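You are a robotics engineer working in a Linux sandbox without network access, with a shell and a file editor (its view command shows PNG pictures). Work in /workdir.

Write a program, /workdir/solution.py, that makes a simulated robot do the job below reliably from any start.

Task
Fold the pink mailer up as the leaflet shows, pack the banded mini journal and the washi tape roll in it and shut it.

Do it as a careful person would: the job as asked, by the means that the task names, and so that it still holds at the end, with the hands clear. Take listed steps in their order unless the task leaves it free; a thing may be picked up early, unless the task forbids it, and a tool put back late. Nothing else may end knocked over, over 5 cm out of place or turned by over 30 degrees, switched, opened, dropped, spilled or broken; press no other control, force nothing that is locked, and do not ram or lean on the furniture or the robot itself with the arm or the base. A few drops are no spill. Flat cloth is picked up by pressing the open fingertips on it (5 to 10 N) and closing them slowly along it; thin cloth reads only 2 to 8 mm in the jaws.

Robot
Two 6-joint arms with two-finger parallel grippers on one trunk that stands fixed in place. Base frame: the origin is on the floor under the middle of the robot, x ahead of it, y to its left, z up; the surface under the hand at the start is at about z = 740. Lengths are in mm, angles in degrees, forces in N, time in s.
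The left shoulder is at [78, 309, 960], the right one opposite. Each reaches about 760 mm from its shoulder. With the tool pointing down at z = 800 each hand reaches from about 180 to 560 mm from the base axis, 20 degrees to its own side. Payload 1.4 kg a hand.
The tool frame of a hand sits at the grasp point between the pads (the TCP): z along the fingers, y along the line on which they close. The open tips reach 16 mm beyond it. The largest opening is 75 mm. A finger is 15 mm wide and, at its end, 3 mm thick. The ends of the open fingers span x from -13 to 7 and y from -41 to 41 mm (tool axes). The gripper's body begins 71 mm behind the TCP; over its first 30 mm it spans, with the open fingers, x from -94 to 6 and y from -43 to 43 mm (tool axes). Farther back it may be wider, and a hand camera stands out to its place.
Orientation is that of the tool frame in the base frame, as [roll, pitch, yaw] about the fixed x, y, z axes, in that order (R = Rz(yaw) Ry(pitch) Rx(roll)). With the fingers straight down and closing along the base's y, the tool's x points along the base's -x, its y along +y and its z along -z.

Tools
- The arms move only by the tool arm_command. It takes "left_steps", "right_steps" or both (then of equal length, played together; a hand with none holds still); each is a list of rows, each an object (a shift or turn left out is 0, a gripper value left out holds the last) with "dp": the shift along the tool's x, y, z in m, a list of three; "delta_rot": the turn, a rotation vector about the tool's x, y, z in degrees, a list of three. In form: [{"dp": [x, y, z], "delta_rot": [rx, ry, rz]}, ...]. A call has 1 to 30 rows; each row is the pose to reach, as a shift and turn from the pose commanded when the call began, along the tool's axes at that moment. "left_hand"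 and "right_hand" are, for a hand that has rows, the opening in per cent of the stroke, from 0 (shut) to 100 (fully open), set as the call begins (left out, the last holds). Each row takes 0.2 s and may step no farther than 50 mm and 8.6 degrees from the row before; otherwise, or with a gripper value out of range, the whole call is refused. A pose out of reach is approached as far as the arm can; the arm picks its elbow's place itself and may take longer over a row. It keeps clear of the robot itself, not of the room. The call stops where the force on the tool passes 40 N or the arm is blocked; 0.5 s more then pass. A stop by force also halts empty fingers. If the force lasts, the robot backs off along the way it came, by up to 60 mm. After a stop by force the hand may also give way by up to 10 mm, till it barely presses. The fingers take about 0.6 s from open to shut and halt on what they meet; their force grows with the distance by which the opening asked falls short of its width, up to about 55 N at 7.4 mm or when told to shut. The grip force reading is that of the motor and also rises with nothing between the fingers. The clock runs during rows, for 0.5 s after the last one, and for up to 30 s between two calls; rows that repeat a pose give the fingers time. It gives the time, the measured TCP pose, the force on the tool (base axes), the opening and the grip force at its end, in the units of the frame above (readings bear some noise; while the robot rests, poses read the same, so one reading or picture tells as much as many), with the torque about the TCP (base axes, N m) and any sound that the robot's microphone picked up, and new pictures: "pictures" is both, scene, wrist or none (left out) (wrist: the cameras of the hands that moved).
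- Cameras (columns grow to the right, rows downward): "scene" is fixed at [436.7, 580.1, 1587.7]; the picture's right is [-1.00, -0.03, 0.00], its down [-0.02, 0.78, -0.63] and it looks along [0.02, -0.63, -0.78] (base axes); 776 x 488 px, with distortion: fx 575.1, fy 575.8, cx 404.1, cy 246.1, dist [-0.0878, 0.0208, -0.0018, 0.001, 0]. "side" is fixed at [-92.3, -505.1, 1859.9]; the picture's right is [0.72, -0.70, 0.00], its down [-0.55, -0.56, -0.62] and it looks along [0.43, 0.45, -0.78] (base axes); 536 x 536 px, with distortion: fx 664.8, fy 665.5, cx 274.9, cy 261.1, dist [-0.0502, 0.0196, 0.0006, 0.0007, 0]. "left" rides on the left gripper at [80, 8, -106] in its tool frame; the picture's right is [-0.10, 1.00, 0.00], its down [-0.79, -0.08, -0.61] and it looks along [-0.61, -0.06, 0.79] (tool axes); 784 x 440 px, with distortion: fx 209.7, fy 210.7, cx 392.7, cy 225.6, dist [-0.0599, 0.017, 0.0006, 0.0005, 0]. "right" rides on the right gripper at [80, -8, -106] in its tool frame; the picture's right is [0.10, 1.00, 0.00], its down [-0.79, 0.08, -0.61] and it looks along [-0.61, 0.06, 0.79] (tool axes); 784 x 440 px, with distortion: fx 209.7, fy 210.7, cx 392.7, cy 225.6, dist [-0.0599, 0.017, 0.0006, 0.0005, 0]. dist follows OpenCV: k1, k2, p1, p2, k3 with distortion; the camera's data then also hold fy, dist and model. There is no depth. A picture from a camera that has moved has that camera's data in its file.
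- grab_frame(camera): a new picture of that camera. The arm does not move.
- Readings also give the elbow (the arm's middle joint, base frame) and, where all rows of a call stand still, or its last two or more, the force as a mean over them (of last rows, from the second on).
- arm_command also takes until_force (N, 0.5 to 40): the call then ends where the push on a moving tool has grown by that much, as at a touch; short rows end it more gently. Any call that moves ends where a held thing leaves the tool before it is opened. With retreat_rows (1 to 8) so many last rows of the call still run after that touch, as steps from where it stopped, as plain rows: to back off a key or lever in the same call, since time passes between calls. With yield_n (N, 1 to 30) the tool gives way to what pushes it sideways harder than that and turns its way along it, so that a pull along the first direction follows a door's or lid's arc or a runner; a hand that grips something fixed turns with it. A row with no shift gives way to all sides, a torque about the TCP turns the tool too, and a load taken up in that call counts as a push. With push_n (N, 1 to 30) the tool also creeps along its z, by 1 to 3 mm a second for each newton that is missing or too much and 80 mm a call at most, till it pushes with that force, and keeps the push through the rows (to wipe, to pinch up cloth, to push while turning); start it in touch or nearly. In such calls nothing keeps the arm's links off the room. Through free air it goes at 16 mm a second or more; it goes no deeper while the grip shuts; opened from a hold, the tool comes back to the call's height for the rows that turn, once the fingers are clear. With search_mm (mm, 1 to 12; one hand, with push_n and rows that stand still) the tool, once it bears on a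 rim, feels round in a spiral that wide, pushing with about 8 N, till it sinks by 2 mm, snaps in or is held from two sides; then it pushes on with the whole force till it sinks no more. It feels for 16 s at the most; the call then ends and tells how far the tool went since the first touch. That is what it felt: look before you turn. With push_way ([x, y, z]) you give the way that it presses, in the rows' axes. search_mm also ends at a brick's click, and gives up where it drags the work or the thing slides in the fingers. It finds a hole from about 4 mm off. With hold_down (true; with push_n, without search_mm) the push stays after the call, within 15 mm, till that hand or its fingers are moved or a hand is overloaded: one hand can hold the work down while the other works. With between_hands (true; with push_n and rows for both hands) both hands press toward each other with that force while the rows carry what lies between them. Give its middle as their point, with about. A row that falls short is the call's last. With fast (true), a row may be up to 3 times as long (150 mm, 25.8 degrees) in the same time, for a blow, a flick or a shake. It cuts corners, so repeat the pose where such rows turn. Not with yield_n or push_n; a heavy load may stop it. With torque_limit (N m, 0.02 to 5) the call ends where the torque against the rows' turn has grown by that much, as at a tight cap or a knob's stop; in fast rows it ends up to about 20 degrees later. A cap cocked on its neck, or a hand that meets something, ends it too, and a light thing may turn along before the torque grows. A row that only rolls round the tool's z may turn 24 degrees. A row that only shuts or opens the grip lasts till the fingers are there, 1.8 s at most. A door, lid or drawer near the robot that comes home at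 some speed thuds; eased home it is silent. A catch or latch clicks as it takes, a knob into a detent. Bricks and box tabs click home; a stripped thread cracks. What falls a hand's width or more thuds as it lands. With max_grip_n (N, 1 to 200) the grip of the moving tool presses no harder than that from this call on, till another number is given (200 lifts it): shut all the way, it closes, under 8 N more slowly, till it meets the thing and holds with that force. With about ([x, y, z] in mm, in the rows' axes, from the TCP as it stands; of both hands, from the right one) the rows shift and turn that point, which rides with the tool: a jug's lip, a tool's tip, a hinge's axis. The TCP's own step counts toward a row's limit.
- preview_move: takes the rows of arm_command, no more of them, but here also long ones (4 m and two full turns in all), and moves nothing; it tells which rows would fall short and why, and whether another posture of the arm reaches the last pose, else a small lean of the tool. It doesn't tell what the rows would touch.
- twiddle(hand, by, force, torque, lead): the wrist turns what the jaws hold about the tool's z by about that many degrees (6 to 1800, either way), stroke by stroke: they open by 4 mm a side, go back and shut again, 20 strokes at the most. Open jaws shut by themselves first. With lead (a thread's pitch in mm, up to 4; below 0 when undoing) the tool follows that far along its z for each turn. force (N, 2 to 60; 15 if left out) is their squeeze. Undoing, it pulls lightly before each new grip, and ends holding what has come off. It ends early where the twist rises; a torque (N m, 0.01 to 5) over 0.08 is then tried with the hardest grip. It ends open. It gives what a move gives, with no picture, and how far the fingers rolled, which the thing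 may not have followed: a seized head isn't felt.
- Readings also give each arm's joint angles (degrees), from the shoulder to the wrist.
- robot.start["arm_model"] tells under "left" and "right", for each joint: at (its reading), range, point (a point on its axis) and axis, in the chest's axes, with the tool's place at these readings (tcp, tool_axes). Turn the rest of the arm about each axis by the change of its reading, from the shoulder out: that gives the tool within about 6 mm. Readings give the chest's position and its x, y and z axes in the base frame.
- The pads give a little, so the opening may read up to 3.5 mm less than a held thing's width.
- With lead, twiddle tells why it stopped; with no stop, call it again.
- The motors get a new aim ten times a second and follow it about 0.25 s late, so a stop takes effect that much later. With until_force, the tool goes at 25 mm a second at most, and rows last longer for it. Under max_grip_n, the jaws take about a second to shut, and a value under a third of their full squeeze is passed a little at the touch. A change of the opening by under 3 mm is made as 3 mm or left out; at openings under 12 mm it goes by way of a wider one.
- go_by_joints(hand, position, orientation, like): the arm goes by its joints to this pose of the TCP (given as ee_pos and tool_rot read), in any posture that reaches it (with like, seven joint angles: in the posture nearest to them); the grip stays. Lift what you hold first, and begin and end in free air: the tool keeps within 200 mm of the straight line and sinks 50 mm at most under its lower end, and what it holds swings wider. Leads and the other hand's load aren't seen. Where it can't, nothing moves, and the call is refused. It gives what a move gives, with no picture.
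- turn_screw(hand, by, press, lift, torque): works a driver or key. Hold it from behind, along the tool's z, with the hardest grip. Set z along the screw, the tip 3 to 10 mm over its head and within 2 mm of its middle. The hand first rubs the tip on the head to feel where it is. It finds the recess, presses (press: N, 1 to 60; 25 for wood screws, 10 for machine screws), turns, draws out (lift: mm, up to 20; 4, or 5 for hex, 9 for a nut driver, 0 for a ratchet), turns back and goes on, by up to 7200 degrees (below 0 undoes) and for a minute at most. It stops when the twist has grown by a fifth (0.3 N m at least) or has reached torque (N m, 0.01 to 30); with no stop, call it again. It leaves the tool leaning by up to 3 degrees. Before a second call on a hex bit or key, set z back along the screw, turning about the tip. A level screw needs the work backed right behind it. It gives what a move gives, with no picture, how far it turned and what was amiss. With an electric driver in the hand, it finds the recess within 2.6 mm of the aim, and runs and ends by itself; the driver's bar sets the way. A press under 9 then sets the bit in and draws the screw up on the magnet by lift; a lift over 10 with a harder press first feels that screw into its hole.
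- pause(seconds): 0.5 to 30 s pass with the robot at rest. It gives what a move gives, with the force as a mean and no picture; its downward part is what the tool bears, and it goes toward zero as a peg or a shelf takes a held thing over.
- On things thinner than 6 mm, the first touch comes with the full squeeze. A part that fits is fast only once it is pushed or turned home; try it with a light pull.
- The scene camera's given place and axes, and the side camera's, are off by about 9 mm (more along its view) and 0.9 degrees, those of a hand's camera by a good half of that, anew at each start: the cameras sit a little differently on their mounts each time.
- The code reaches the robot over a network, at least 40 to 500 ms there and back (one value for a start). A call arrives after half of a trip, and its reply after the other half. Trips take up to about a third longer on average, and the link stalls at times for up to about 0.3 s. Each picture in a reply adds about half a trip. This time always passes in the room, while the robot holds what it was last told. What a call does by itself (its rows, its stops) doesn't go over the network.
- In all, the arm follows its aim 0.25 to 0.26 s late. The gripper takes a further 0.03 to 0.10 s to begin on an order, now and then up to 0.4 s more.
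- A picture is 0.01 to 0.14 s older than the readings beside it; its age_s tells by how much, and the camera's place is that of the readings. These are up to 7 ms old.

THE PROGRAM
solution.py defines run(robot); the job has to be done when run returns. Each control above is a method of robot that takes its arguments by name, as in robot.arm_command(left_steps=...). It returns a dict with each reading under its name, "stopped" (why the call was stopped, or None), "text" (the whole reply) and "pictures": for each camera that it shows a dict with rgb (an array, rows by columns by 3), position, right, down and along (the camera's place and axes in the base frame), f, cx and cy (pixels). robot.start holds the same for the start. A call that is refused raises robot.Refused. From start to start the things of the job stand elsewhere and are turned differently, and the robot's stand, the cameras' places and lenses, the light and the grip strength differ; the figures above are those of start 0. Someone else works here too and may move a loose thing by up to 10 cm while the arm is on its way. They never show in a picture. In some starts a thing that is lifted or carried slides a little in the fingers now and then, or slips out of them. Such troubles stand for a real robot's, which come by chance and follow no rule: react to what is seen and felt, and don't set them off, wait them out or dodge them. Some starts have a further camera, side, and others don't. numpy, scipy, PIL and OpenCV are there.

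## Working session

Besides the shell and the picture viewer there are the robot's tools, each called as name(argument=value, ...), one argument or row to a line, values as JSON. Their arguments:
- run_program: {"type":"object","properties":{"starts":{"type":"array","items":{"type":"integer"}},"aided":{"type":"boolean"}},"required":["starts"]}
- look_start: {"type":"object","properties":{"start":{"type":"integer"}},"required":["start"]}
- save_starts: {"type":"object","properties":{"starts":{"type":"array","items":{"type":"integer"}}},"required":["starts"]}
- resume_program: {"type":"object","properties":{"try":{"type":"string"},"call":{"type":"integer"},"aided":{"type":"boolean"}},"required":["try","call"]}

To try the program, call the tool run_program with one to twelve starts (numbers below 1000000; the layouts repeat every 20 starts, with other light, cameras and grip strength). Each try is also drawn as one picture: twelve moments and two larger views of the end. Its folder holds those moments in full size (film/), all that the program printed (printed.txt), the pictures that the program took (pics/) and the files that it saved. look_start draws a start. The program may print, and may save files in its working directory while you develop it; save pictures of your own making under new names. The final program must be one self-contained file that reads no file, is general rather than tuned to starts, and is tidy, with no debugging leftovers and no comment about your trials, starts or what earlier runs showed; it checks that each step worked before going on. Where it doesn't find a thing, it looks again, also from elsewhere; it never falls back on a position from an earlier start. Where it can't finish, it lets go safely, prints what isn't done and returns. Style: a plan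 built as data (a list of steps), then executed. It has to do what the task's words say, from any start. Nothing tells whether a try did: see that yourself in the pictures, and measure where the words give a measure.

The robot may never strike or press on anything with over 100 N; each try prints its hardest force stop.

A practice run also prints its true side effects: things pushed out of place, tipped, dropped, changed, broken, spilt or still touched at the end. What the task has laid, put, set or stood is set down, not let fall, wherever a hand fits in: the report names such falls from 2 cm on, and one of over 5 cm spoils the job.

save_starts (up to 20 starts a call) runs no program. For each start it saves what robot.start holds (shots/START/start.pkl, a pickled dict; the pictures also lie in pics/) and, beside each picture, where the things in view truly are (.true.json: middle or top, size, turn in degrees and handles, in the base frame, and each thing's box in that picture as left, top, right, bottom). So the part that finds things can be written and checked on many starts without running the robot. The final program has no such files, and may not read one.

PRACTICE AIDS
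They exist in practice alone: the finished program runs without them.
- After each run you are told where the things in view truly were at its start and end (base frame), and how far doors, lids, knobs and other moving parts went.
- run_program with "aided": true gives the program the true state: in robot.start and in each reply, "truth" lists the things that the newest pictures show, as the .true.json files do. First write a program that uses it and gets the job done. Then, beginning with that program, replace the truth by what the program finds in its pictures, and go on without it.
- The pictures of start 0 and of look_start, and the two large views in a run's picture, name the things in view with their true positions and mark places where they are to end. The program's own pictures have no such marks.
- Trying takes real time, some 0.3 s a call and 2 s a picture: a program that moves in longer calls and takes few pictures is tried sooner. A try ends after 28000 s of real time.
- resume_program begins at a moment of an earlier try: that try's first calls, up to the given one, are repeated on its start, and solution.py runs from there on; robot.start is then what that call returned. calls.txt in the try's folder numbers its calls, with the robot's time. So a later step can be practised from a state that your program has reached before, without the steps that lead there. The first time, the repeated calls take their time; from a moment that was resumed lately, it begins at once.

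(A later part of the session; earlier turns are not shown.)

```bash
cd /workdir && cat src/c2_eyes.py src/c3_push.py src/dev.py plan.py
```

```text
# ---------------------------------------------------------------- the cameras

ARM_DOUBT = np.array([12, 6, 6, 0.7, 1, 0.7, 1, 1, 1, 3, 1.5, 2.5, 4, 4, 6, 0.5, 0.5, 0.5])
TRUNK = np.array([(x, y, 860, 50) for x in (0, 60, 125) for y in range(-360, 361, 45)] + [(0, 0, z, 45) for z in range(900, 1500, 50)])


def spread(distance, angle):
    return np.diag(np.square([distance] * 3 + [angle] * 3))


class Eyes:
    """Takes pictures, and learns from pictures of the flat mailer where the cameras and the arms truly are."""

    def __init__(self, rig):
        self.rig, self.sightings = rig, []
        self.given = {name: given_pose(picture) for name, picture in rig.reply['pictures'].items()}
        for hand in HANDS:
            self.given[hand] = inv(rig[hand].reading) @ self.given[hand]
        self.fixed = {name: pose for name, pose in self.given.items() if name not in HANDS}
        self.doubt = {name: spread(10, 3) if name in HANDS else spread(8, 0.7) for name in self.given}

    def robot_balls(self):
        balls = [TRUNK]
        for hand, arm in self.rig.arms.items():
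            q = inverse(hand, arm.pose)[0]
            base, _, elbow = forward(hand, q)[1][:3]
            balls += [arm_shape(hand, q, arm.width), np.c_[np.linspace(base, elbow, 8), [48] * 8]]
        return np.vstack(balls)

    def place(self, name, q, push=np.zeros(6)):
        return self.rig[name].place(q, push) @ self.rig[name].mount @ self.given[name]

    def view(self, name, picture=None):
        picture = picture or self.rig.robot.grab_frame(camera=name)['pictures'][name]
        pose = self.place(name, self.rig[name].q, self.rig[name].push) if name in HANDS else self.fixed[name]
        balls = self.robot_balls()
        balls = balls[np.linalg.norm(balls[:, :3] - pose[:3, 3], axis=1) > balls[:, 3] + 25]
        return View(picture, pose, self.doubt[name], balls + (0, 0, 0, 6))

    def views(self, names=None):
        return [self.view(name) for name in names or self.given]

    def sight(self, name, view, box):
        """Note where a camera is, seen from the flat mailer. False if its picture doesn't show that well."""
        _, doubt = fit(box, [view], flat_doubt(1e-3, 1e-3), (20, 12, 8, 4, 3))
        expected, seen = view.support(box)
        if seen < max(60, 0.75 * expected):
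            return False
        weights = np.linalg.cholesky(inv(doubt[-6:, -6:] + spread(0.4, 0.1))).T
        self.sightings.append((name, self.rig[name].q if name in HANDS else None, inv(box.frame) @ view.pose, weights))
        return True

    def calibrate(self, box):
        """Explain all sightings by the errors of the arms and the place of the mailer, which is given back."""
        def misses(x):
            for k, hand in enumerate(HANDS):
                self.rig[hand].calibrate(x[3 + 18 * k:][:18] * ARM_DOUBT)
            frame, rows = on_table(*x[:3]), [x[3:]]
            for name, q, pose, weights in self.sightings:
                if name in HANDS:
                    rows.append(weights @ gap(self.place(name, q), frame @ pose))
                else:
                    rows.append(gap(self.given[name], frame @ pose) / np.repeat([8, 0.7], 3))
            return np.concatenate(rows)

        x = np.concatenate([place_of(box.frame)] + [self.rig[hand].errors / ARM_DOUBT for hand in HANDS])
        miss, step, trust = misses(x), 0, 1
        J = np.array([misses(x + 0.01 * way) - miss for way in np.eye(len(x))]).T * 100
        for _ in range(10):
            step = -np.linalg.solve(J.T * trust @ J, J.T * trust @ miss)
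            trust = 1 / np.hypot(1, (miss + J @ step) / 2)
        x = x + step
        self.miss = misses(x)[36:]  #dev
        misses(x)
        self.fixed.update({name: on_table(*x[:3]) @ pose for name, _, pose, _ in self.sightings if name not in HANDS})
        for arm in self.rig.arms.values():
            arm.aim = arm.pose
        return Mailer(on_table(*x[:3]))


# ---------------------------------------------------------------- pushing the flat mailer about

EDGES = [(210, 27, 0), (210, -27, 0), (180, -47.3, -90), (180, 47.3, 90), (133, 75, 0), (133, -75, 0), (60, -109, -90),
         (126.5, 170, 0), (102, 193.5, 71), (73, 226, 0), (40, 261, 90)]
BALANCE, GYRATION = np.array([0, 57, 0]), 128
STRIDE, CELL = 20, 10
OUTLINE = np.array([apply(frames_of(Mailer(np.eye(4)))[k], p) for k, p in zip(RIM_PANEL[RIM_FOLD < 0][::3], RIM_POINT[RIM_FOLD < 0][::3])])


def push_table():
    """For each way of pushing an edge: where the fingertip bears, its way, and the motions of the mailer, stride by stride."""
    rows = []
    for (x, y, facing), s, slant in product(EDGES, (-1, 1), (-18, 0, 18)):
        out = np.array([s * cos(facing), sin(facing), 0])
        point, way = (s * x, y, 0) + 4 * out, apply(rot(z=slant), -out)
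        turn = np.cross(point - BALANCE, way) / GYRATION ** 2
        speed = way + np.cross(turn, point - BALANCE)
        twist = np.zeros((4, 4))
        twist[0, 1], twist[1, 0], twist[:3, 3] = -turn[2], turn[2], way - np.cross(turn, BALANCE)
        rows.append((point, unit(speed), [expm(twist * k * STRIDE / np.linalg.norm(speed)) for k in range(11)]))
    return [np.array(column) for column in zip(*rows)]


PUSH_POINT, PUSH_WAY, PUSH_MOTION = push_table()
PUSH_TURNS = [(hand, rot(z=-90) @ leaning(hand, heading, lean, spin))
              for hand, heading, lean, spin in product(HANDS, (0, 45, 90, 135, 180), (12, 30), (-90, -45, 0, 45))]


class Pusher:
    """Plans pushes that bring the flat mailer to a place of enough merit without its touching anything."""

    def __init__(self, views, room, merit):
        self.room, self.merit = room, merit
        grid = np.mgrid[100:700:CELL, -300:650:CELL, TABLE:TABLE + 1][..., 0].transpose(1, 2, 0).astype(float)
        self.corner = grid[0, 0, :2]
        free = cv2.erode(np.uint8((evidence(views, table_top, grid) > 0) & (room(grid) > 15)), np.ones((3, 3)))
        self.ease = []
        for hand, turn in PUSH_TURNS:
            poses = np.tile(tip_at((0, 0, 0), turn), (*grid.shape[:2], 1, 1))
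            poses[..., :3, 3] += grid
            points, radii = bulk(poses)
            self.ease.append(free * np.minimum(leeways(hand, poses), (room(points) - radii).min(-1) / 3))
        self.ease = np.array(self.ease)

    def pushes(self, frame):
        """The pushes that can be made: (frame afterwards, its merit, the risk, (way of pushing, strides, turn of the hand))."""
        frames = frame @ PUSH_MOTION
        tips = np.einsum('pkij,pj->pki', frames[..., :2, :3], PUSH_POINT) + frames[..., :2, 3]
        tips[:, 0] -= 12 * PUSH_WAY @ frame[:2, :3].T
        cells = np.clip(np.round((tips - self.corner) / CELL).astype(int), 0, np.array(self.ease.shape[1:]) - 1)
        ease = np.minimum.accumulate(self.ease[:, cells[..., 0], cells[..., 1]], -1)
        room = self.room(np.einsum('pkij,nj->pkni', frames[..., :3, :3], OUTLINE) + frames[..., None, :3, 3]).min(-1)
        spare = np.minimum.accumulate(room - np.minimum(room[0, 0] - 4, 8 + np.arange(11)), -1)
        way, strides = np.nonzero((ease.max(0) > 6) & (spare > 0) & (np.arange(11) > 0))
        merits = np.minimum(self.merit(frames[way, strides]), room[way, strides] / 2) if len(way) else []
        return [(frames[p, k], merit, k / 10 + 12 / ease[:, p, k].max(), (p, k, ease[:, p, k].argmax())) for p, k, merit in zip(way, strides, merits)]

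    def first_push(self, frame, wanted, middle):
        """The first of the fewest pushes that lead to the wanted merit; the search favours places near middle."""
        fringe = [(frame, 0, None)]
        for _ in range(4):
            found = [(after, merit, spent + risk, first or push) for place, spent, first in fringe for after, merit, risk, push in self.pushes(place)]
            good = [row for row in found if row[1] >= wanted]
            if good:
                self.end = max(good, key=lambda row: min(row[1], 2 * wanted) - row[2])[:2] + (_,)  #dev
                return max(good, key=lambda row: min(row[1], 2 * wanted) - row[2])[3]
            spots = {tuple(np.round(place_of(after) / (25, 25, 10))): (after, spent, first) for after, _, spent, first in sorted(found, key=lambda row: -row[2])}
            fringe = sorted(spots.values(), key=lambda row: np.linalg.norm((place_of(row[0]) - middle) * (1, 0.6, 2)))[:60]
        raise Trouble('there is no room to push the mailer within reach')


# ---------------------------------------------------------------- development only
import pickle, os
np.set_printoptions(precision=1, suppress=True, linewidth=200)
ERR0=pickle.load(open('/workdir/err0.pkl','rb'))
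def things(r):
    t=r.get('truth')
    if isinstance(t,dict): t=t.get('things',t)
    return {x['name']:x for x in t or []}
def tname(n):
    return 'pink mailer '+{'front':'front wall','back':'back wall','lid':'lid','flap':'tuck flap'}.get(n,n.replace('wing','lid wing').replace('outer','outer wall').replace('inner','inner wall').replace('top','wall top'))
def short(n): return ''.join(w[0] for w in n.split()) if ' ' in n else n
def true_box(t,box):
    from scipy.optimize import least_squares
    known=[n for n in CREASES if tname(n) in t]; ang={n:t[tname(n)]['now'] if n in known else box.angles[n] for n in CREASES}
    free=[n for n in CREASES if n not in known]
    def make(x): return Mailer(nudged(box.frame,x[:6]),{**ang,**{n:ang[n]+v for n,v in zip(free,x[6:])}})
    def res(x):
        M=make(x); P=M.panels(); r=[0.02*x]
        if 'pink mailer' in t: r.append(apply(M.frame,[0,0,1.5])-t['pink mailer']['centre']-[0,0,0.3])
        for n in known:
            c=t[tname(n)]; H=P[n]; p=np.array(c['pivot'])-H[:3,3]+[0,0,0.3]; ax=np.array(c['axis'])
            r+=[(p@H[:3,1:3])*0.7,60*np.cross(ax,H[:3,0])]
        return np.concatenate(r)
    return make(least_squares(res,np.zeros(6+len(free)),diff_step=None,x_scale=1).x),known
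class Spy:
    """counts calls, logs replies"""
    Refused=Exception
    def __init__(s,robot,n=0): s.r=robot; s.n=n; s.start=robot.start; s.log=[]; s.Refused=robot.Refused
    def __getattr__(s,k):
        def f(**a):
            r=getattr(s.r,k)(**a); s.n+=1; s.log.append((s.n,k,r))
            if r.get('stopped'): print(s.n,'STOP',r['stopped'][:70])
            for l in r['text'].split('\n'):
                if 'out of reach' in l or 'sound' in l or 'heard' in l: print(s.n,'!!',l[:150])
            return r
        return f
class DevJob(Job):
    def __init__(s,robot,state=None):
        Job.__init__(s,Spy(robot))
        if state:
            d=pickle.load(open('/workdir/runs/%s/st_%d.pkl'%state,'rb')); s.rig.robot.n=state[1]
            for h in HANDS: s.rig[h].__dict__.update(d[h])
            s.box=Mailer(d['frame'],d['angles']); s.__dict__.update(d['more'])
            for h in HANDS:
                if 'errors' not in d[h]:
                    a=s.rig[h]; q=inverse(h,a.aim)[0]-a.zero; a.calibrate(ERR0[h]); a.aim=a.place(q,a.push)
        else:
            t=things(robot.start)['pink mailer']; s.box=Mailer(on_table(*t['centre'][:2],t['yaw']))
            for h in HANDS: s.rig[h].calibrate(ERR0[h]); s.rig[h].aim=s.rig[h].pose
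    def mark(s,tag=''):
        n=s.rig.robot.n; d={h:s.rig[h].__dict__ for h in HANDS}
        d.update(frame=s.box.frame,angles=s.box.angles,more={k:v for k,v in s.__dict__.items() if k not in ('rig','box','seen','truth','items')})
        pickle.dump(d,open('st_%d.pkl'%n,'wb')); print('MARK',n,tag)
    def peek(s,tag='',hand=None,cam='scene',update=False,all=None):
        t={}
        for c in cam.split(): t.update(things(s.rig.robot.grab_frame(camera=c)))
        M,known=true_box(t,s.box); o=['%s%s%.0f'%(short(n),'=' if n in known else '~',M.angles[n]) for n in (all or CREASES) if all or abs(M.angles[n]-s.box.angles[n])>=2.5]
        d=gap(np.eye(4),inv(s.box.frame)@M.frame); s.seen=M; s.truth=t
        if np.abs(d).max()>=1.5: o.append('moved %s'%d.round().astype(int))
        if update: s.box=M
        for h in (hand or '').split():
            a=s.rig[h]; R=s.box.frame[:3,:3].T
            o.append('| err %s F %s w %.1f'%(R@(apply(a.pose,TIP)-apply(a.aim,TIP)),R@a.force,a.width))
        print(s.rig.robot.n,tag,' '.join(o))
    def show(s): print('   ',s.box.stance().round().astype(int),' '.join('%s=%.0f'%(short(n),a) for n,a in s.box.angles.items() if abs(a)>2))
    def look(s,*a,cam='scene',**k):
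        s.peek('look',cam=cam,update=True); st=s.box.stance()
        if np.abs(st[3:]).max()<1.6: s.box=s.box.placed(*st[:3])
        s.regrip()
    def dump(s): pickle.dump(s.rig.robot.log,open('log.pkl','wb'))
def play(robot,steps,state=None,first=None,last=None):
    j=DevJob(robot,state); names=[n for n,_ in steps]
    i0=names.index(first) if first else 0; i1=names.index(last)+1 if last else len(steps)
    for n,f in steps[i0:i1]:
        f(j); j.look(); j.mark(n); j.show()
P2=eval(__import__('os').environ.get('P2','(400,92,-87)'))
def s_hold1(j): j.pin_floor('right',10,-10,force=15)
def s_scoop1(j): j.scoop('left'); j.break_top('left'); j.unpin('right'); j.park('right')
def s_back(j):
    j.bring(j.box.placed(360,220,-98,35)); j.look()
    j.bite('right',*ear_grip('right','back',20),55,18)
    j.twist_wall('back',(357,130,-98,5,-7,86),[(360,220,-98,35)])
def s_front(j):
    j.bring(j.box.placed(365,222,-80,0,0,15),j.box.placed(368,225,-62,-33)); j.look()
    j.bite('right',*ear_grip('right','front',40),55,8)
    j.twist_wall('front',(340,115,-101,20,5,115),[(375,205,-90,0,0,30),(375,205,-90)])
def s_hold2(j): j.let_go('left'); j.look(); j.pin_floor('left',-30,-21)
def s_rbe(j): j.poke_ear('right','back')
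def s_rfe(j): j.poke_ear('right','front')
def s_scoop2(j): j.scoop('right'); j.break_top('right'); j.lift_wall('right')
def s_stand(j): j.stand_wall('right')
def s_lid(j): j.unpin('left'); j.look(); j.steady_back((378,200,-88))
def s_fr(j): j.right_front()
def s_roll(j): j.roll_wall('right')
def s_move(j):
    j.park('right'); B=j.box.folded({'lid':2}); j.bring(B.placed(*P2),press=-1); j.look(); j.rig.learn_lag('left'); j.bring(j.box.folded({'lid':0}).placed(*P2),press=-1); j.rig['left'].lag*=0.3; j.let_go('left',40,70)
def s_hold3(j): j.pin_floor('right',25,-15,60)
def s_lbe(j): j.poke_ear('left','back')
def s_lfe(j): j.poke_ear('left','front')
def s_lift(j): j.bite('left',*flap_grip('left'),30); j.lift_wall('left')
def s_stand2(j): j.stand_wall('left')
def s_hold4(j): j.unpin('right'); j.pin_wall('right',-12,85,35,35)
def s_roll2(j): j.roll_wall('left')
def items(j):
    t={'banded mini journal':{'centre':[508,-229],'yaw':-5},'washi tape roll':{'centre':[495,-323],'yaw':0}}
    if hasattr(j,'dump'): t.update(things(j.rig.robot.grab_frame(camera='scene')))
    a,b=t['banded mini journal'],t['washi tape roll']
    j.items={'journal':Item(shift(z=4)@on_table(*a['centre'][:2],a['yaw']),53,(0,180),17,35),'tape':Item(shift(z=4)@on_table(*b['centre'][:2],a['yaw']),42,range(0,360,15),2,10)}
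def s_pack1(j): j.unpin('right'); j.park('left'); items(j); j.pack('tape',32)
def s_pack2(j): items(j); j.pack('journal',-26)
def s_hold5(j): j.pin_contents('right',80,41,29)
def s_wing1(j): j.fold_wing('left')
def s_hold6(j): j.unpin('right'); j.park('right'); j.pin_contents('left',68,30,31)
def s_wing2(j): j.fold_wing('right')
def s_hold7(j): j.unpin('left'); j.pin_wall('left',-5,54,48,-59)
def s_bend(j): j.bend_tuck('right')
def s_shut(j): j.shut_lid('right')
def s_end(j): j.park('right'); j.unpin('left'); j.park('left'); [(j.peek('late',all=['lid','flap'],cam='right'),j.rig.wait(t)) for t in (10,20,30,30,30,1)]
STEPS=[(n[2:],f) for n,f in list(globals().items()) if n.startswith('s_')]
```

```bash
cd /workdir && sed -n 1,420p src/d_skills.py
```

```text
# ---------------------------------------------------------------- handling the card

TRAIL = 100
WALL = 57.9


def back_off(T, distance):
    return T @ shift(z=-distance)


def down(force):
    return np.array([0, 0, -force])


def flap_grip(side, lean=18, ahead=25, depth=20):
    """A grip on a side's inner wall, ahead of its middle, with the camera to the front."""
    return side + ' inner', tip_at((SIDE[side] * ahead, 56.9 - depth, 0), upright(0, lean, SIDE[side]))


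def ear_grip(side, wall, lean, height=32, depth=20):
    """A grip on an ear, from its free end, with the camera toward the wall's foot."""
    top = SIDE[side] * (1 if wall == 'front' else -1)
    return '%s %s ear' % (side, wall), tip_at((top * height, 48 - depth, 0), upright(0, -lean, -top))


LID_GRIP = 'lid', tip_at((-55, 78, 0), upright(0, -32, 1))
TUCK_GRIP = 'flap', tip_at((35, 32, 0), upright(0, 40, 1))


# How far each ear is swept and at what height; then, at three angles, the hand's heading, lean and spin.
EAR_SWEEPS = {
    'right back ear': (146, 12, (20, 115, 165), (95, 40, 30), (42, 42, 42), (-97, -80, -85)),
    'right front ear': (137, 12, (20, 115, 165), (78, 80, 105), (44, 42, 35), (0, -35, -75)),
    'left back ear': (146, 30, (0, 75, 145), (103, 50, 26), (32, 44, 47), (-102, -78, -78)),
    'left front ear': (142, 30, (0, 75, 145), (1, 29, 73), (20, 48, 57), (-91, -33, -45))}

WING_SWEEPS = {'right': ((98, 59, 62), (62, 42, 52), (-115, -122, -128)), 'left': ((102, 62, 46), (37, 45, 48), (-101, -116, -113))}


class SideFlap:
    """Tool poses at a side flap, given in its cross-section: outward and upward from the foot of its outer wall."""

    def __init__(self, box, side):
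        self.side, self.frame = SIDE[side], box.hinge(side + ' outer')

    def jaws(self, tip, slope, width, force=(0, 0), ahead=None, pinch=0):
        """The inner fingertip at tip, the fingers rising from it at slope; with pinch, that tip bears on the
        inner wall's foot and the other finger on the outer wall's top."""
        pad = TIP + [0, self.side * width / 2, 0]
        turn = upright(slope, np.interp(slope, [25, 50], [10, 31]), self.side)
        ahead = ahead or np.interp(tip[1], [10, 45], [16, 27])
        T, push = pushing(self.frame @ tip_at((self.side * ahead, *tip), turn, pad[1]), self.frame[:3, :3] @ (0, *force), pad)
        return T, push + np.r_[0, 0, 0, self.frame[:3, 0] * 45 * pinch]

    def astride(self, outer, top, inner, inside, outside, force=0, aside=0):
        """A fingertip on the inner wall and one on the outer, so far from their top, with the creases at these angles."""
        knee = polar(0, WALL, outer) + polar(0, 6.9, outer + top)
        a = (knee + polar(0, inside, outer + top + inner) + polar(0, 1.5, outer + top + inner - 90))[1:]
        span = (polar(0, WALL - outside, outer) + polar(0, 1.5, outer - 90))[1:] - a
        width = np.linalg.norm(span)
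        return self.jaws(a + (aside, 0), 90 + np.degrees(np.arctan2(*span[::-1])), width, polar(0, force, outer + 90)[1:]), width


class Item:
    """A thing to be packed: its frame stands under its middle, with x the way in which it is gripped."""

    def __init__(self, frame, width, turns, offset, squeeze):
        self.frame, self.width, self.turns, self.offset, self.squeeze = frame, width, turns, offset, squeeze


class Job:
    def __init__(self, robot):
        self.rig = Rig(robot)
        self.eyes = Eyes(self.rig)
        self.box = Mailer(np.eye(4))
        self.grips = {}

    def require(self, condition, complaint):
        if not condition:
            raise Trouble(complaint)

    def reach(self, hand, pose, width=None):
        self.rig.travel({hand: pose}, self.box.dots(), width)

    def go(self, hand, *waypoints, **options):
        return self.rig.move({hand: list(waypoints)}, **options)

    def insist(self, hand, way, within=2):
        """Press on till the fingertips are as far along way as they are aimed."""
        arm = self.rig[hand]
        for _ in range(8):
            if (apply(arm.aim, TIP) - apply(arm.pose, TIP)) @ way < within:
                return
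            self.go(hand, arm.pushed(way))

    def level(self):
        return on_table(*place_of(self.box.frame))

    def park(self, hand, distance=190):
        """Wait beside the mailer, with the camera on it."""
        y = np.clip(self.box.frame[1, 3] - SIDE[hand] * distance, -330, 470)
        self.reach(hand, tip_at((np.interp(y, (380, 470), (355, 300)), y, TABLE + 150), rot(x=10 * SIDE[hand]) @ DOWN))

    def lookouts(self, hand, count=8):
        """Unlike poses from which a hand's camera sees most of the flat mailer, in a short round."""
        chance, rim, middle, poses = np.random.default_rng(0), self.box.corners(), 100 - 100 * SIDE[hand], []
        for _ in range(3000):
            point = chance.uniform((280, middle - 160, TABLE + 60), (440, middle + 160, TABLE + 150))
            T = tip_at(point, rot(z=-90) @ leaning(hand, *chance.uniform((0, 0, -130), (120, 55, 60))))
            x, y, z = apply(inv(T @ self.eyes.given[hand]), rim).T
            seen = (np.abs(x) < 1.8 * z) & (np.abs(y) < z) & ((np.abs(x) > 0.55 * z) | (y < 0))
            balls = apply(T, hand_shape(STROKE)[:, :3])
            if seen.mean() > 0.6 and balls[:, 2].min() > TABLE + 55 and off_leaflet(balls) > 50 and leeway(hand, [T]) > 9:
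                poses.append(T)
        q, chosen = np.vstack([self.rig[hand].q, inverse(hand, np.array(poses))[0]]), [0]
        apart = np.linalg.norm(q[:, None] - q, axis=2)
        for _ in range(count):
            chosen.append(apart[chosen].min(0).argmax())
        for k in range(count):
            chosen[k + 1:] = sorted(chosen[k + 1:], key=apart[chosen[k]].__getitem__)
        return [poses[k - 1] for k in chosen[1:]]

    def survey(self):
        """Find the flat mailer, and calibrate the arms and cameras on it."""
        eyes, views = self.eyes, self.eyes.views()
        self.box = fit(find(self.box, views), views, flat_doubt(15, 5), (24, 16, 8, 4))[0]
        eyes.sightings = []
        self.require(sum(eyes.sight(name, view, self.box) for name, view in zip(eyes.given, views)) >= 2, 'the flat mailer is not to be seen')
        for hand in HANDS[::-1]:
            self.box = eyes.calibrate(self.box)
            self.park(OTHER[hand], 400)
            for pose in self.lookouts(hand):
                self.reach(hand, pose, STROKE)
                self.go(hand, pose)
                if eyes.sight(hand, eyes.view(hand), self.box):
                    self.box = eyes.calibrate(self.box)
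                    print('  sight', hand, len(eyes.sightings), np.abs(eyes.miss).max().round(1), self.rig[hand].lag)  #dev
                else:  #dev
                    print('  NO sight', hand)  #dev

    def regrip(self):
        """Note anew how the hands hold the mailer, as it is now known to stand."""
        self.grips = {hand: (name, inv(self.box.panel(name)) @ self.rig[hand].pose) for hand, (name, _) in self.grips.items()}

    def bring(self, *goals, press=0, speed=110, spin=30):
        """Take the mailer through these states with the hands that hold it."""
        paths = {hand: [] for hand in self.grips}
        for goal in goals:
            ends = [gap(self.box.panel(name) @ grip, goal.panel(name) @ grip) for name, grip in self.grips.values()]
            count = 1 + int(max(max(np.linalg.norm(step[:3]) / 40, np.linalg.norm(step[3:]) / 11) for step in ends))
            for share in np.linspace(0, 1, count + 1)[1:]:
                state = self.box.toward(goal, share)
                for hand, (name, grip) in self.grips.items():
                    paths[hand].append(pushing(state.panel(name) @ grip, down(press)))
            self.box = goal
        self.require(self.rig.move(paths, speed=speed, spin=spin), 'an arm was stopped with the mailer in its hand')
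        for hand in self.grips:
            self.require(self.rig[hand].width > 1, 'the card slipped out of the %s hand' % hand)

    def bite(self, hand, name, grip, width, skew=0, run_up=45):
        """Come in along a panel, or askew to it, and close the jaws on it."""
        def poses():
            bitten = self.box.folded({name: self.box.angles[name] + skew})
            T = bitten.panel(name) @ grip
            return bitten, T, shift(*self.box.panel(name)[:3, 2] * -37 * sin(skew)) @ T

        self.reach(hand, back_off(poses()[2], run_up), width)
        self.look(hand)
        bitten, T, opened = poses()
        self.go(hand, back_off(opened, run_up))
        self.rig.settle(hand)
        self.go(hand, opened, speed=50)
        self.peek('in', hand)  #dev
        self.go(hand, opened, T, width=0, max_grip_n=200, dwell=3, speed=40)
        self.box, self.grips[hand] = bitten, (name, grip)
        self.peek('bitten', hand)  #dev
        self.require(self.rig[hand].width > 1, 'the %s hand missed the %s' % (hand, name))

    def let_go(self, hand, width=30, distance=45):
        T = self.rig[hand].aim
        self.go(hand, T, T, back_off(T, distance), width=width, speed=70)
        self.grips.pop(hand, None)

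    def pin(self, hand, point, turn, force, brace=(0, 0)):
        """Hold the mailer down with the shut fingers."""
        def pose(height):
            return self.level() @ shift(z=height) @ tip_at(point, turn)

        self.reach(hand, pose(45), 0)
        self.look(hand)
        self.go(hand, pose(10), speed=70)
        self.rig.settle(hand, 1.5)
        self.go(hand, pose(-2), self.bearing_down(hand, pose(0), force, brace), speed=14)
        self.peek('pinned', hand)  #dev

    def bearing_down(self, hand, T, force, brace=(0, 0)):
        """A waypoint that presses down; far out, where the arm is soft, it leans outward a little."""
        outward = T[:3, 3] - [60, -300 * SIDE[hand], T[2, 3]]
        for slant in np.arange(0, 0.21, 0.04):
            push = self.level()[:3, :3] @ (*brace, -force) + outward / np.linalg.norm(outward) * slant * force
            trail = np.linalg.norm(gap(T, self.rig[hand].order(*pushing(T, push)))[:3])
            if trail < TRAIL:
                break
        return pushing(T, push * min(1, TRAIL / trail))

    def unpin(self, hand):
        T = self.rig[hand].aim
        self.go(hand, shift(z=3) @ T, back_off(shift(z=25) @ T, 45), speed=70)

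    def pin_floor(self, hand, x, y, heading=45, force=17):
        self.pin(hand, (x, y, CARD), leaning(hand, heading, 35), force, (-3 * SIDE[hand], 0))

    def pin_wall(self, hand, y, *turn):
        self.pin(hand, (SIDE[hand] * 85, y, WALL + CARD), leaning(hand, *turn), 15, (-4.5 * SIDE[hand], 0))

    def scoop(self, hand, lean=18, width=44, ahead=25):
        """Take hold of a flat side flap: one pad bears against its edge, lifts it and slides in under it."""
        s, radius = SIDE[hand], 60.4

        def finger(point, force=(0, 0, 0), slope=83, width=width):
            C = Mailer(self.level()).hinge(hand + ' inner') @ shift(y=-3.5)
            pad = TIP - [0, s * width / 2, 0]
            turn = rot(z=-s * np.interp(slope, [55, 75], [0, 12])) @ upright(slope, lean, s)
            return pushing(C @ tip_at(point, turn, pad[1]), C[:3, :3] @ force, pad)

        def bearing(angle, slope, sunk, thrust, width=width):
            spring = 1.2 + 130 * np.radians(min(angle, 11 + 0.45 * angle)) / radius
            force = polar(0, spring if thrust else 1, angle + 90) - polar(0, thrust, angle)
            return finger(polar(s * ahead, radius, angle) - polar(0, sunk, slope), force, slope, width)

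        def under():
            pad = apply(inv(Mailer(self.level()).hinge(hand + ' inner')) @ arm.pose, TIP - [0, s * width / 2, 0])
            return np.hypot(pad[1] + 3.5, pad[2]) < radius - 7

        edge, arm = polar(s * ahead, radius, 0) - (0, 0, 2.5), self.rig[hand]
        self.reach(hand, finger(edge + (0, 6, 37))[0], width)
        self.look(hand)
        for attempt in range(4):
            self.go(hand, finger(edge + (0, 6, 10)), speed=50)
            self.rig.settle(hand, 1)
            self.peek('set', all=[hand + ' outer', hand + ' top', hand + ' inner'])  #dev
            free = arm.lag.copy()
            self.go(hand, finger(edge + (0, 6, -1)), finger(edge + (0, 6, 0), down(4)),
                    finger(edge, (0, -4.4, -4)), finger(edge, (0, -8 if attempt else -11, -4)), speed=14)
            self.go(hand, bearing(9, 83, 2, 8), bearing(18, 80, 2, 8), bearing(26, 72 if attempt else 80, 2, 8), speed=40)
            self.peek('scoop', hand)  #dev
            if attempt:
                for row in ((30, 56, 4, 7), (36, 48, 12, 4)):
                    self.rig.learn_lag(hand, 0.5)
                    self.go(hand, bearing(*row), speed=50)
                    self.peek('scoop', hand)  #dev
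                if under():
                    break
            arm.lag = free
            self.go(hand, finger(edge + (0, 10, 24)), speed=50)
        else:
            raise Trouble('the %s flap did not lift' % hand)
        for row in ((44, 48, 20, 2), (50, 52, 22, 0)):
            self.rig.learn_lag(hand, 0.5)
            self.go(hand, bearing(*row), speed=50)
            self.peek('scooped', hand)  #dev
        self.rig.learn_lag(hand, 0.7)
        self.go(hand, bearing(50, 52, 22, 0, 22), width=22)
        self.box = self.box.folded({hand + ' top': 26, hand + ' inner': 26})
        name, grip = self.grips[hand] = flap_grip(hand, lean, ahead)
        self.go(hand, self.box.panel(name) @ grip, width=0, max_grip_n=200, dwell=3)
        arm.lag = free
        self.peek('bitten', hand)  #dev
        self.require(arm.width > 1, 'the %s hand missed the flap' % hand)

    def lead_flap(self, hand, *rows, speed=50):
        """Lead the side flap in the hand through rows of its three angles, a thrust along its outer wall and a lift."""
        name, grip = self.grips[hand]
        path = []
        for outer, top, inner, thrust, lift in rows:
            self.box = self.box.folded({hand + ' outer': outer, hand + ' top': top, hand + ' inner': inner})
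            T = self.box.panel(name) @ grip
            force = self.box.panel(hand + ' outer')[:3, :3] @ (0, -thrust, lift)
            path.append(pushing(T, force, apply(inv(T), self.box.panel(name)[:3, 3])))
        self.require(self.go(hand, *path, speed=speed), 'the %s arm was stopped at the side flap' % hand)

    def break_top(self, hand):
        """Of the two creases at a side wall's top, make the outer one give way: the thrust adds to its load."""
        self.lead_flap(hand, (0, 26, 24, 0, -4), (0, 30, 24, 6, -4), (0, 40, 22, 10, -4), speed=40)
        self.lead_flap(hand, *[(0, top, inner, 10, -4) for top, inner in ((52, 18), (64, 14), (76, 11), (88, 8), (94, 6))])
        self.rig.wait(10)
        self.peek('top', hand)  #dev
        self.lead_flap(hand, (0, 82, 8, 0, -1), (0, 52, 6, 0, 0))

    def lift_wall(self, hand):
        """Lift a side's outer wall by its flap, so that a finger fits under it."""
        self.lead_flap(hand, (2, 60, 8, 0, 1), (12, 60, 8, 0, 4), (26, 55, 8, 0, 4), (44, 45, 6, 0, 3))
        self.peek('lifted', hand)  #dev
        self.lead_flap(hand, (24, 46, 9, 0, 0))
        self.let_go(hand)

    def stand_wall(self, hand):
        """Push a side's outer wall upright with the shut fingers."""
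        def finger(angle, force=0, aside=0):
            tip = (polar(0, 47, angle) + polar(0, 5, angle - 90))[1:] + (aside, 0)
            return SideFlap(self.box, hand).jaws(tip, np.interp(angle, [20, 90], [28, 55]), 0, polar(0, force, angle + 90)[1:], 12)

        start = self.box.angles[hand + ' outer'] - 3
        self.reach(hand, back_off(finger(start, aside=25)[0], 30), 0)
        self.go(hand, finger(start, aside=25), speed=60)
        self.rig.settle(hand)
        free = self.rig[hand].lag.copy()
        for rows in (((start, 0), (30, 3), (45, 4), (60, 4)), ((75, 3), (89, 3))):
            self.go(hand, *[finger(max(angle, start), force) for angle, force in rows], speed=50)
            self.rig.learn_lag(hand, 0.6)
        self.go(hand, finger(89, 3))
        self.rig.wait(10)
        self.peek('stood', hand)  #dev
        self.rig[hand].lag = free
        self.go(hand, finger(70), finger(50), finger(40, aside=25), speed=60)
        self.box = self.box.folded({hand + ' outer': 51})

    def poke_ear(self, hand, wall):
        """Sweep an ear round its upright crease with the shut fingers."""
        s, t, name = SIDE[hand], 1 if wall == 'back' else -1, '%s %s ear' % (hand, wall)
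        goal, height, angles, *turns = EAR_SWEEPS[name]
        arm = self.rig[hand]

        def finger(angle, radius=33, force=0):
            C = self.box.hinge(name)
            point = apply(C, polar(-s * t * height, radius, angle) - polar(0, 5, angle + 90))
            point[2] = max(point[2], TABLE + 12)
            turn = rot(z=place_of(self.box.frame)[2]) @ leaning(hand, *[np.interp(angle, angles, row) for row in turns])
            return pushing(tip_at(point, turn) @ shift(x=4), C[:3, :3] @ polar(0, force, angle + 90))

        self.reach(hand, back_off(finger(-30, 45)[0], 25), 0)
        self.look(hand)
        self.go(hand, finger(-30, 45), speed=60)
        self.rig.settle(hand, 2)
        free = arm.lag.copy()
        for angle in (0, 20, 40, 60, 85, 110, goal - 10, goal):
            self.go(hand, finger(angle, force=1.5), speed=60)
            self.rig.learn_lag(hand, 0.6)
        self.peek('poked', hand)  #dev
        self.rig.wait(15)
        arm.lag = free
        self.go(hand, *[finger(a) for a in (120, 100, 85, 65)], finger(50, 45), back_off(finger(45, 55)[0], 40), speed=70)
        self.box = self.box.folded({name: 82})

    def steady_back(self, place):
        """Take the lid with the left hand and hold the back wall upright, and the mailer down, by it."""
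        hand, (name, grip) = 'left', LID_GRIP
        straight = self.box.folded({'back': 88, 'lid': 0})
        T = straight.panel(name) @ grip
        opened = shift(*apply(self.box.panel(name) @ grip, TIP - [0, 0, 30]) - apply(T, TIP - [0, 0, 30])) @ T
        self.reach(hand, back_off(opened, 60), 62)
        self.rig.settle(hand, 2)
        self.go(hand, opened, speed=60)
        self.go(hand, opened, pushing(T, down(2)), width=0, max_grip_n=200, dwell=3, speed=60)
        self.require(self.rig[hand].width > 1, 'the left hand missed the lid')
        self.box, self.grips[hand] = straight, LID_GRIP
        self.look()
        self.bring(self.box.folded({'back': 89, 'lid': 9}).placed(*place), press=-1, speed=60)
        self.bring(self.box, press=7)

    def right_front(self):
        """Push the front wall upright; it stays close to that."""
        def finger(angle, force=0, off=4):
            P = self.box.folded({'front': angle}).panel('front')
            turn = rot(z=place_of(self.box.frame)[2]) @ leaning('right', 45, 25, 50)
            return pushing(tip_at(apply(P, (-45, 45, -off)), turn), P[:3, 2] * force)

        start = self.box.angles['front']
        self.reach('right', finger(start, off=20)[0], 0)
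        self.rig.settle('right', 2)
        self.go('right', finger(85, 0.5), finger(96, 0.5), speed=25, dwell=2)
        self.peek('front', 'right')  #dev
        self.go('right', finger(start, off=20), speed=20)
        self.box = self.box.folded({'front': 85})

    def roll_wall(self, hand):
        """With a finger on either side, roll a side's inner wall over the ears and squeeze it till its tab is in the slot."""
        flap, arm = SideFlap(self.box, hand), self.rig[hand]
        (ready, _), width = flap.astride(55, 70, 14, 42, 20, aside=45)
        self.reach(hand, ready, width)
        self.rig.settle(hand)
        free = arm.lag.copy()
        for rows in ([(55, 70, 14, 42, 20, 1, 20), (57, 70, 14, 42, 20, 1), (70, 70, 14, 42, 20, 1)],
                     [(80, 70, 14, 42, 20, 1), (86, 70, 16, 41, 20, 1)]):
            self.go(hand, *[flap.astride(*row)[0] for row in rows], speed=50)
            self.rig.learn_lag(hand, 0.5)
        self.peek('up', hand)  #dev
        for row in ((82, 20, 42, 26), (90, 32, 42, 32), (92, 48, 42, 37), (92, 64, 42, 40)):
            pose, width = flap.astride(89, *row, 1)
            self.go(hand, pose, speed=30, width=width, max_grip_n=200, dwell=2)
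            self.rig.learn_lag(hand, 0.4)
        self.peek('over', hand)  #dev
        arm.lag = free
        self.go(hand, flap.jaws((-31, 11), 90, 33), width=33, speed=25, dwell=1)
        self.rig.learn_lag(hand, 0.6)
        self.box = self.box.folded({hand + ' outer': 90, hand + ' top': 76, hand + ' inner': 103, hand + ' front ear': 90, hand + ' back ear': 90})
        self.go(hand, flap.jaws((-14.5, 16), 91, 22, pinch=2), width=22, speed=15, dwell=2)
        self.peek('w22', hand)  #dev
        arm.lag = free
        self.seat_tab(hand)
        self.box = self.box.folded({hand + ' top': 84, hand + ' inner': 95, 'front': 88})

    def seat_tab(self, hand):
        """Pinch the foot of a rolled wall over its slot and stroke it down."""
        flap, arm, clicks = SideFlap(self.box, hand), self.rig[hand], self.rig.clicks

        def pinch(height, force, pinch=0):
            return flap.jaws((-8, height), 91, 9, (0, -force), pinch=pinch)

        for attempt in range(3):
            for width in (5, 11, 8):
                self.go(hand, pinch(17, 2, 2), width=width, speed=15, dwell=3)
            self.require(arm.width < 12, 'the %s wall did not close on its ears' % hand)
            self.peek('shut', hand, all=[hand + ' outer', hand + ' top', hand + ' inner'])  #dev
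            self.go(hand, pinch(16, 6, 7), pinch(12, 15, 7), speed=15, dwell=3)
            self.peek('slid', hand, all=[hand + ' outer', hand + ' top', hand + ' inner'])  #dev
            self.go(hand, pinch(12, 2, 2), speed=30)
            middle = apply(inv(flap.frame) @ arm.pose, TIP - [0, 0, 26])[1]
```

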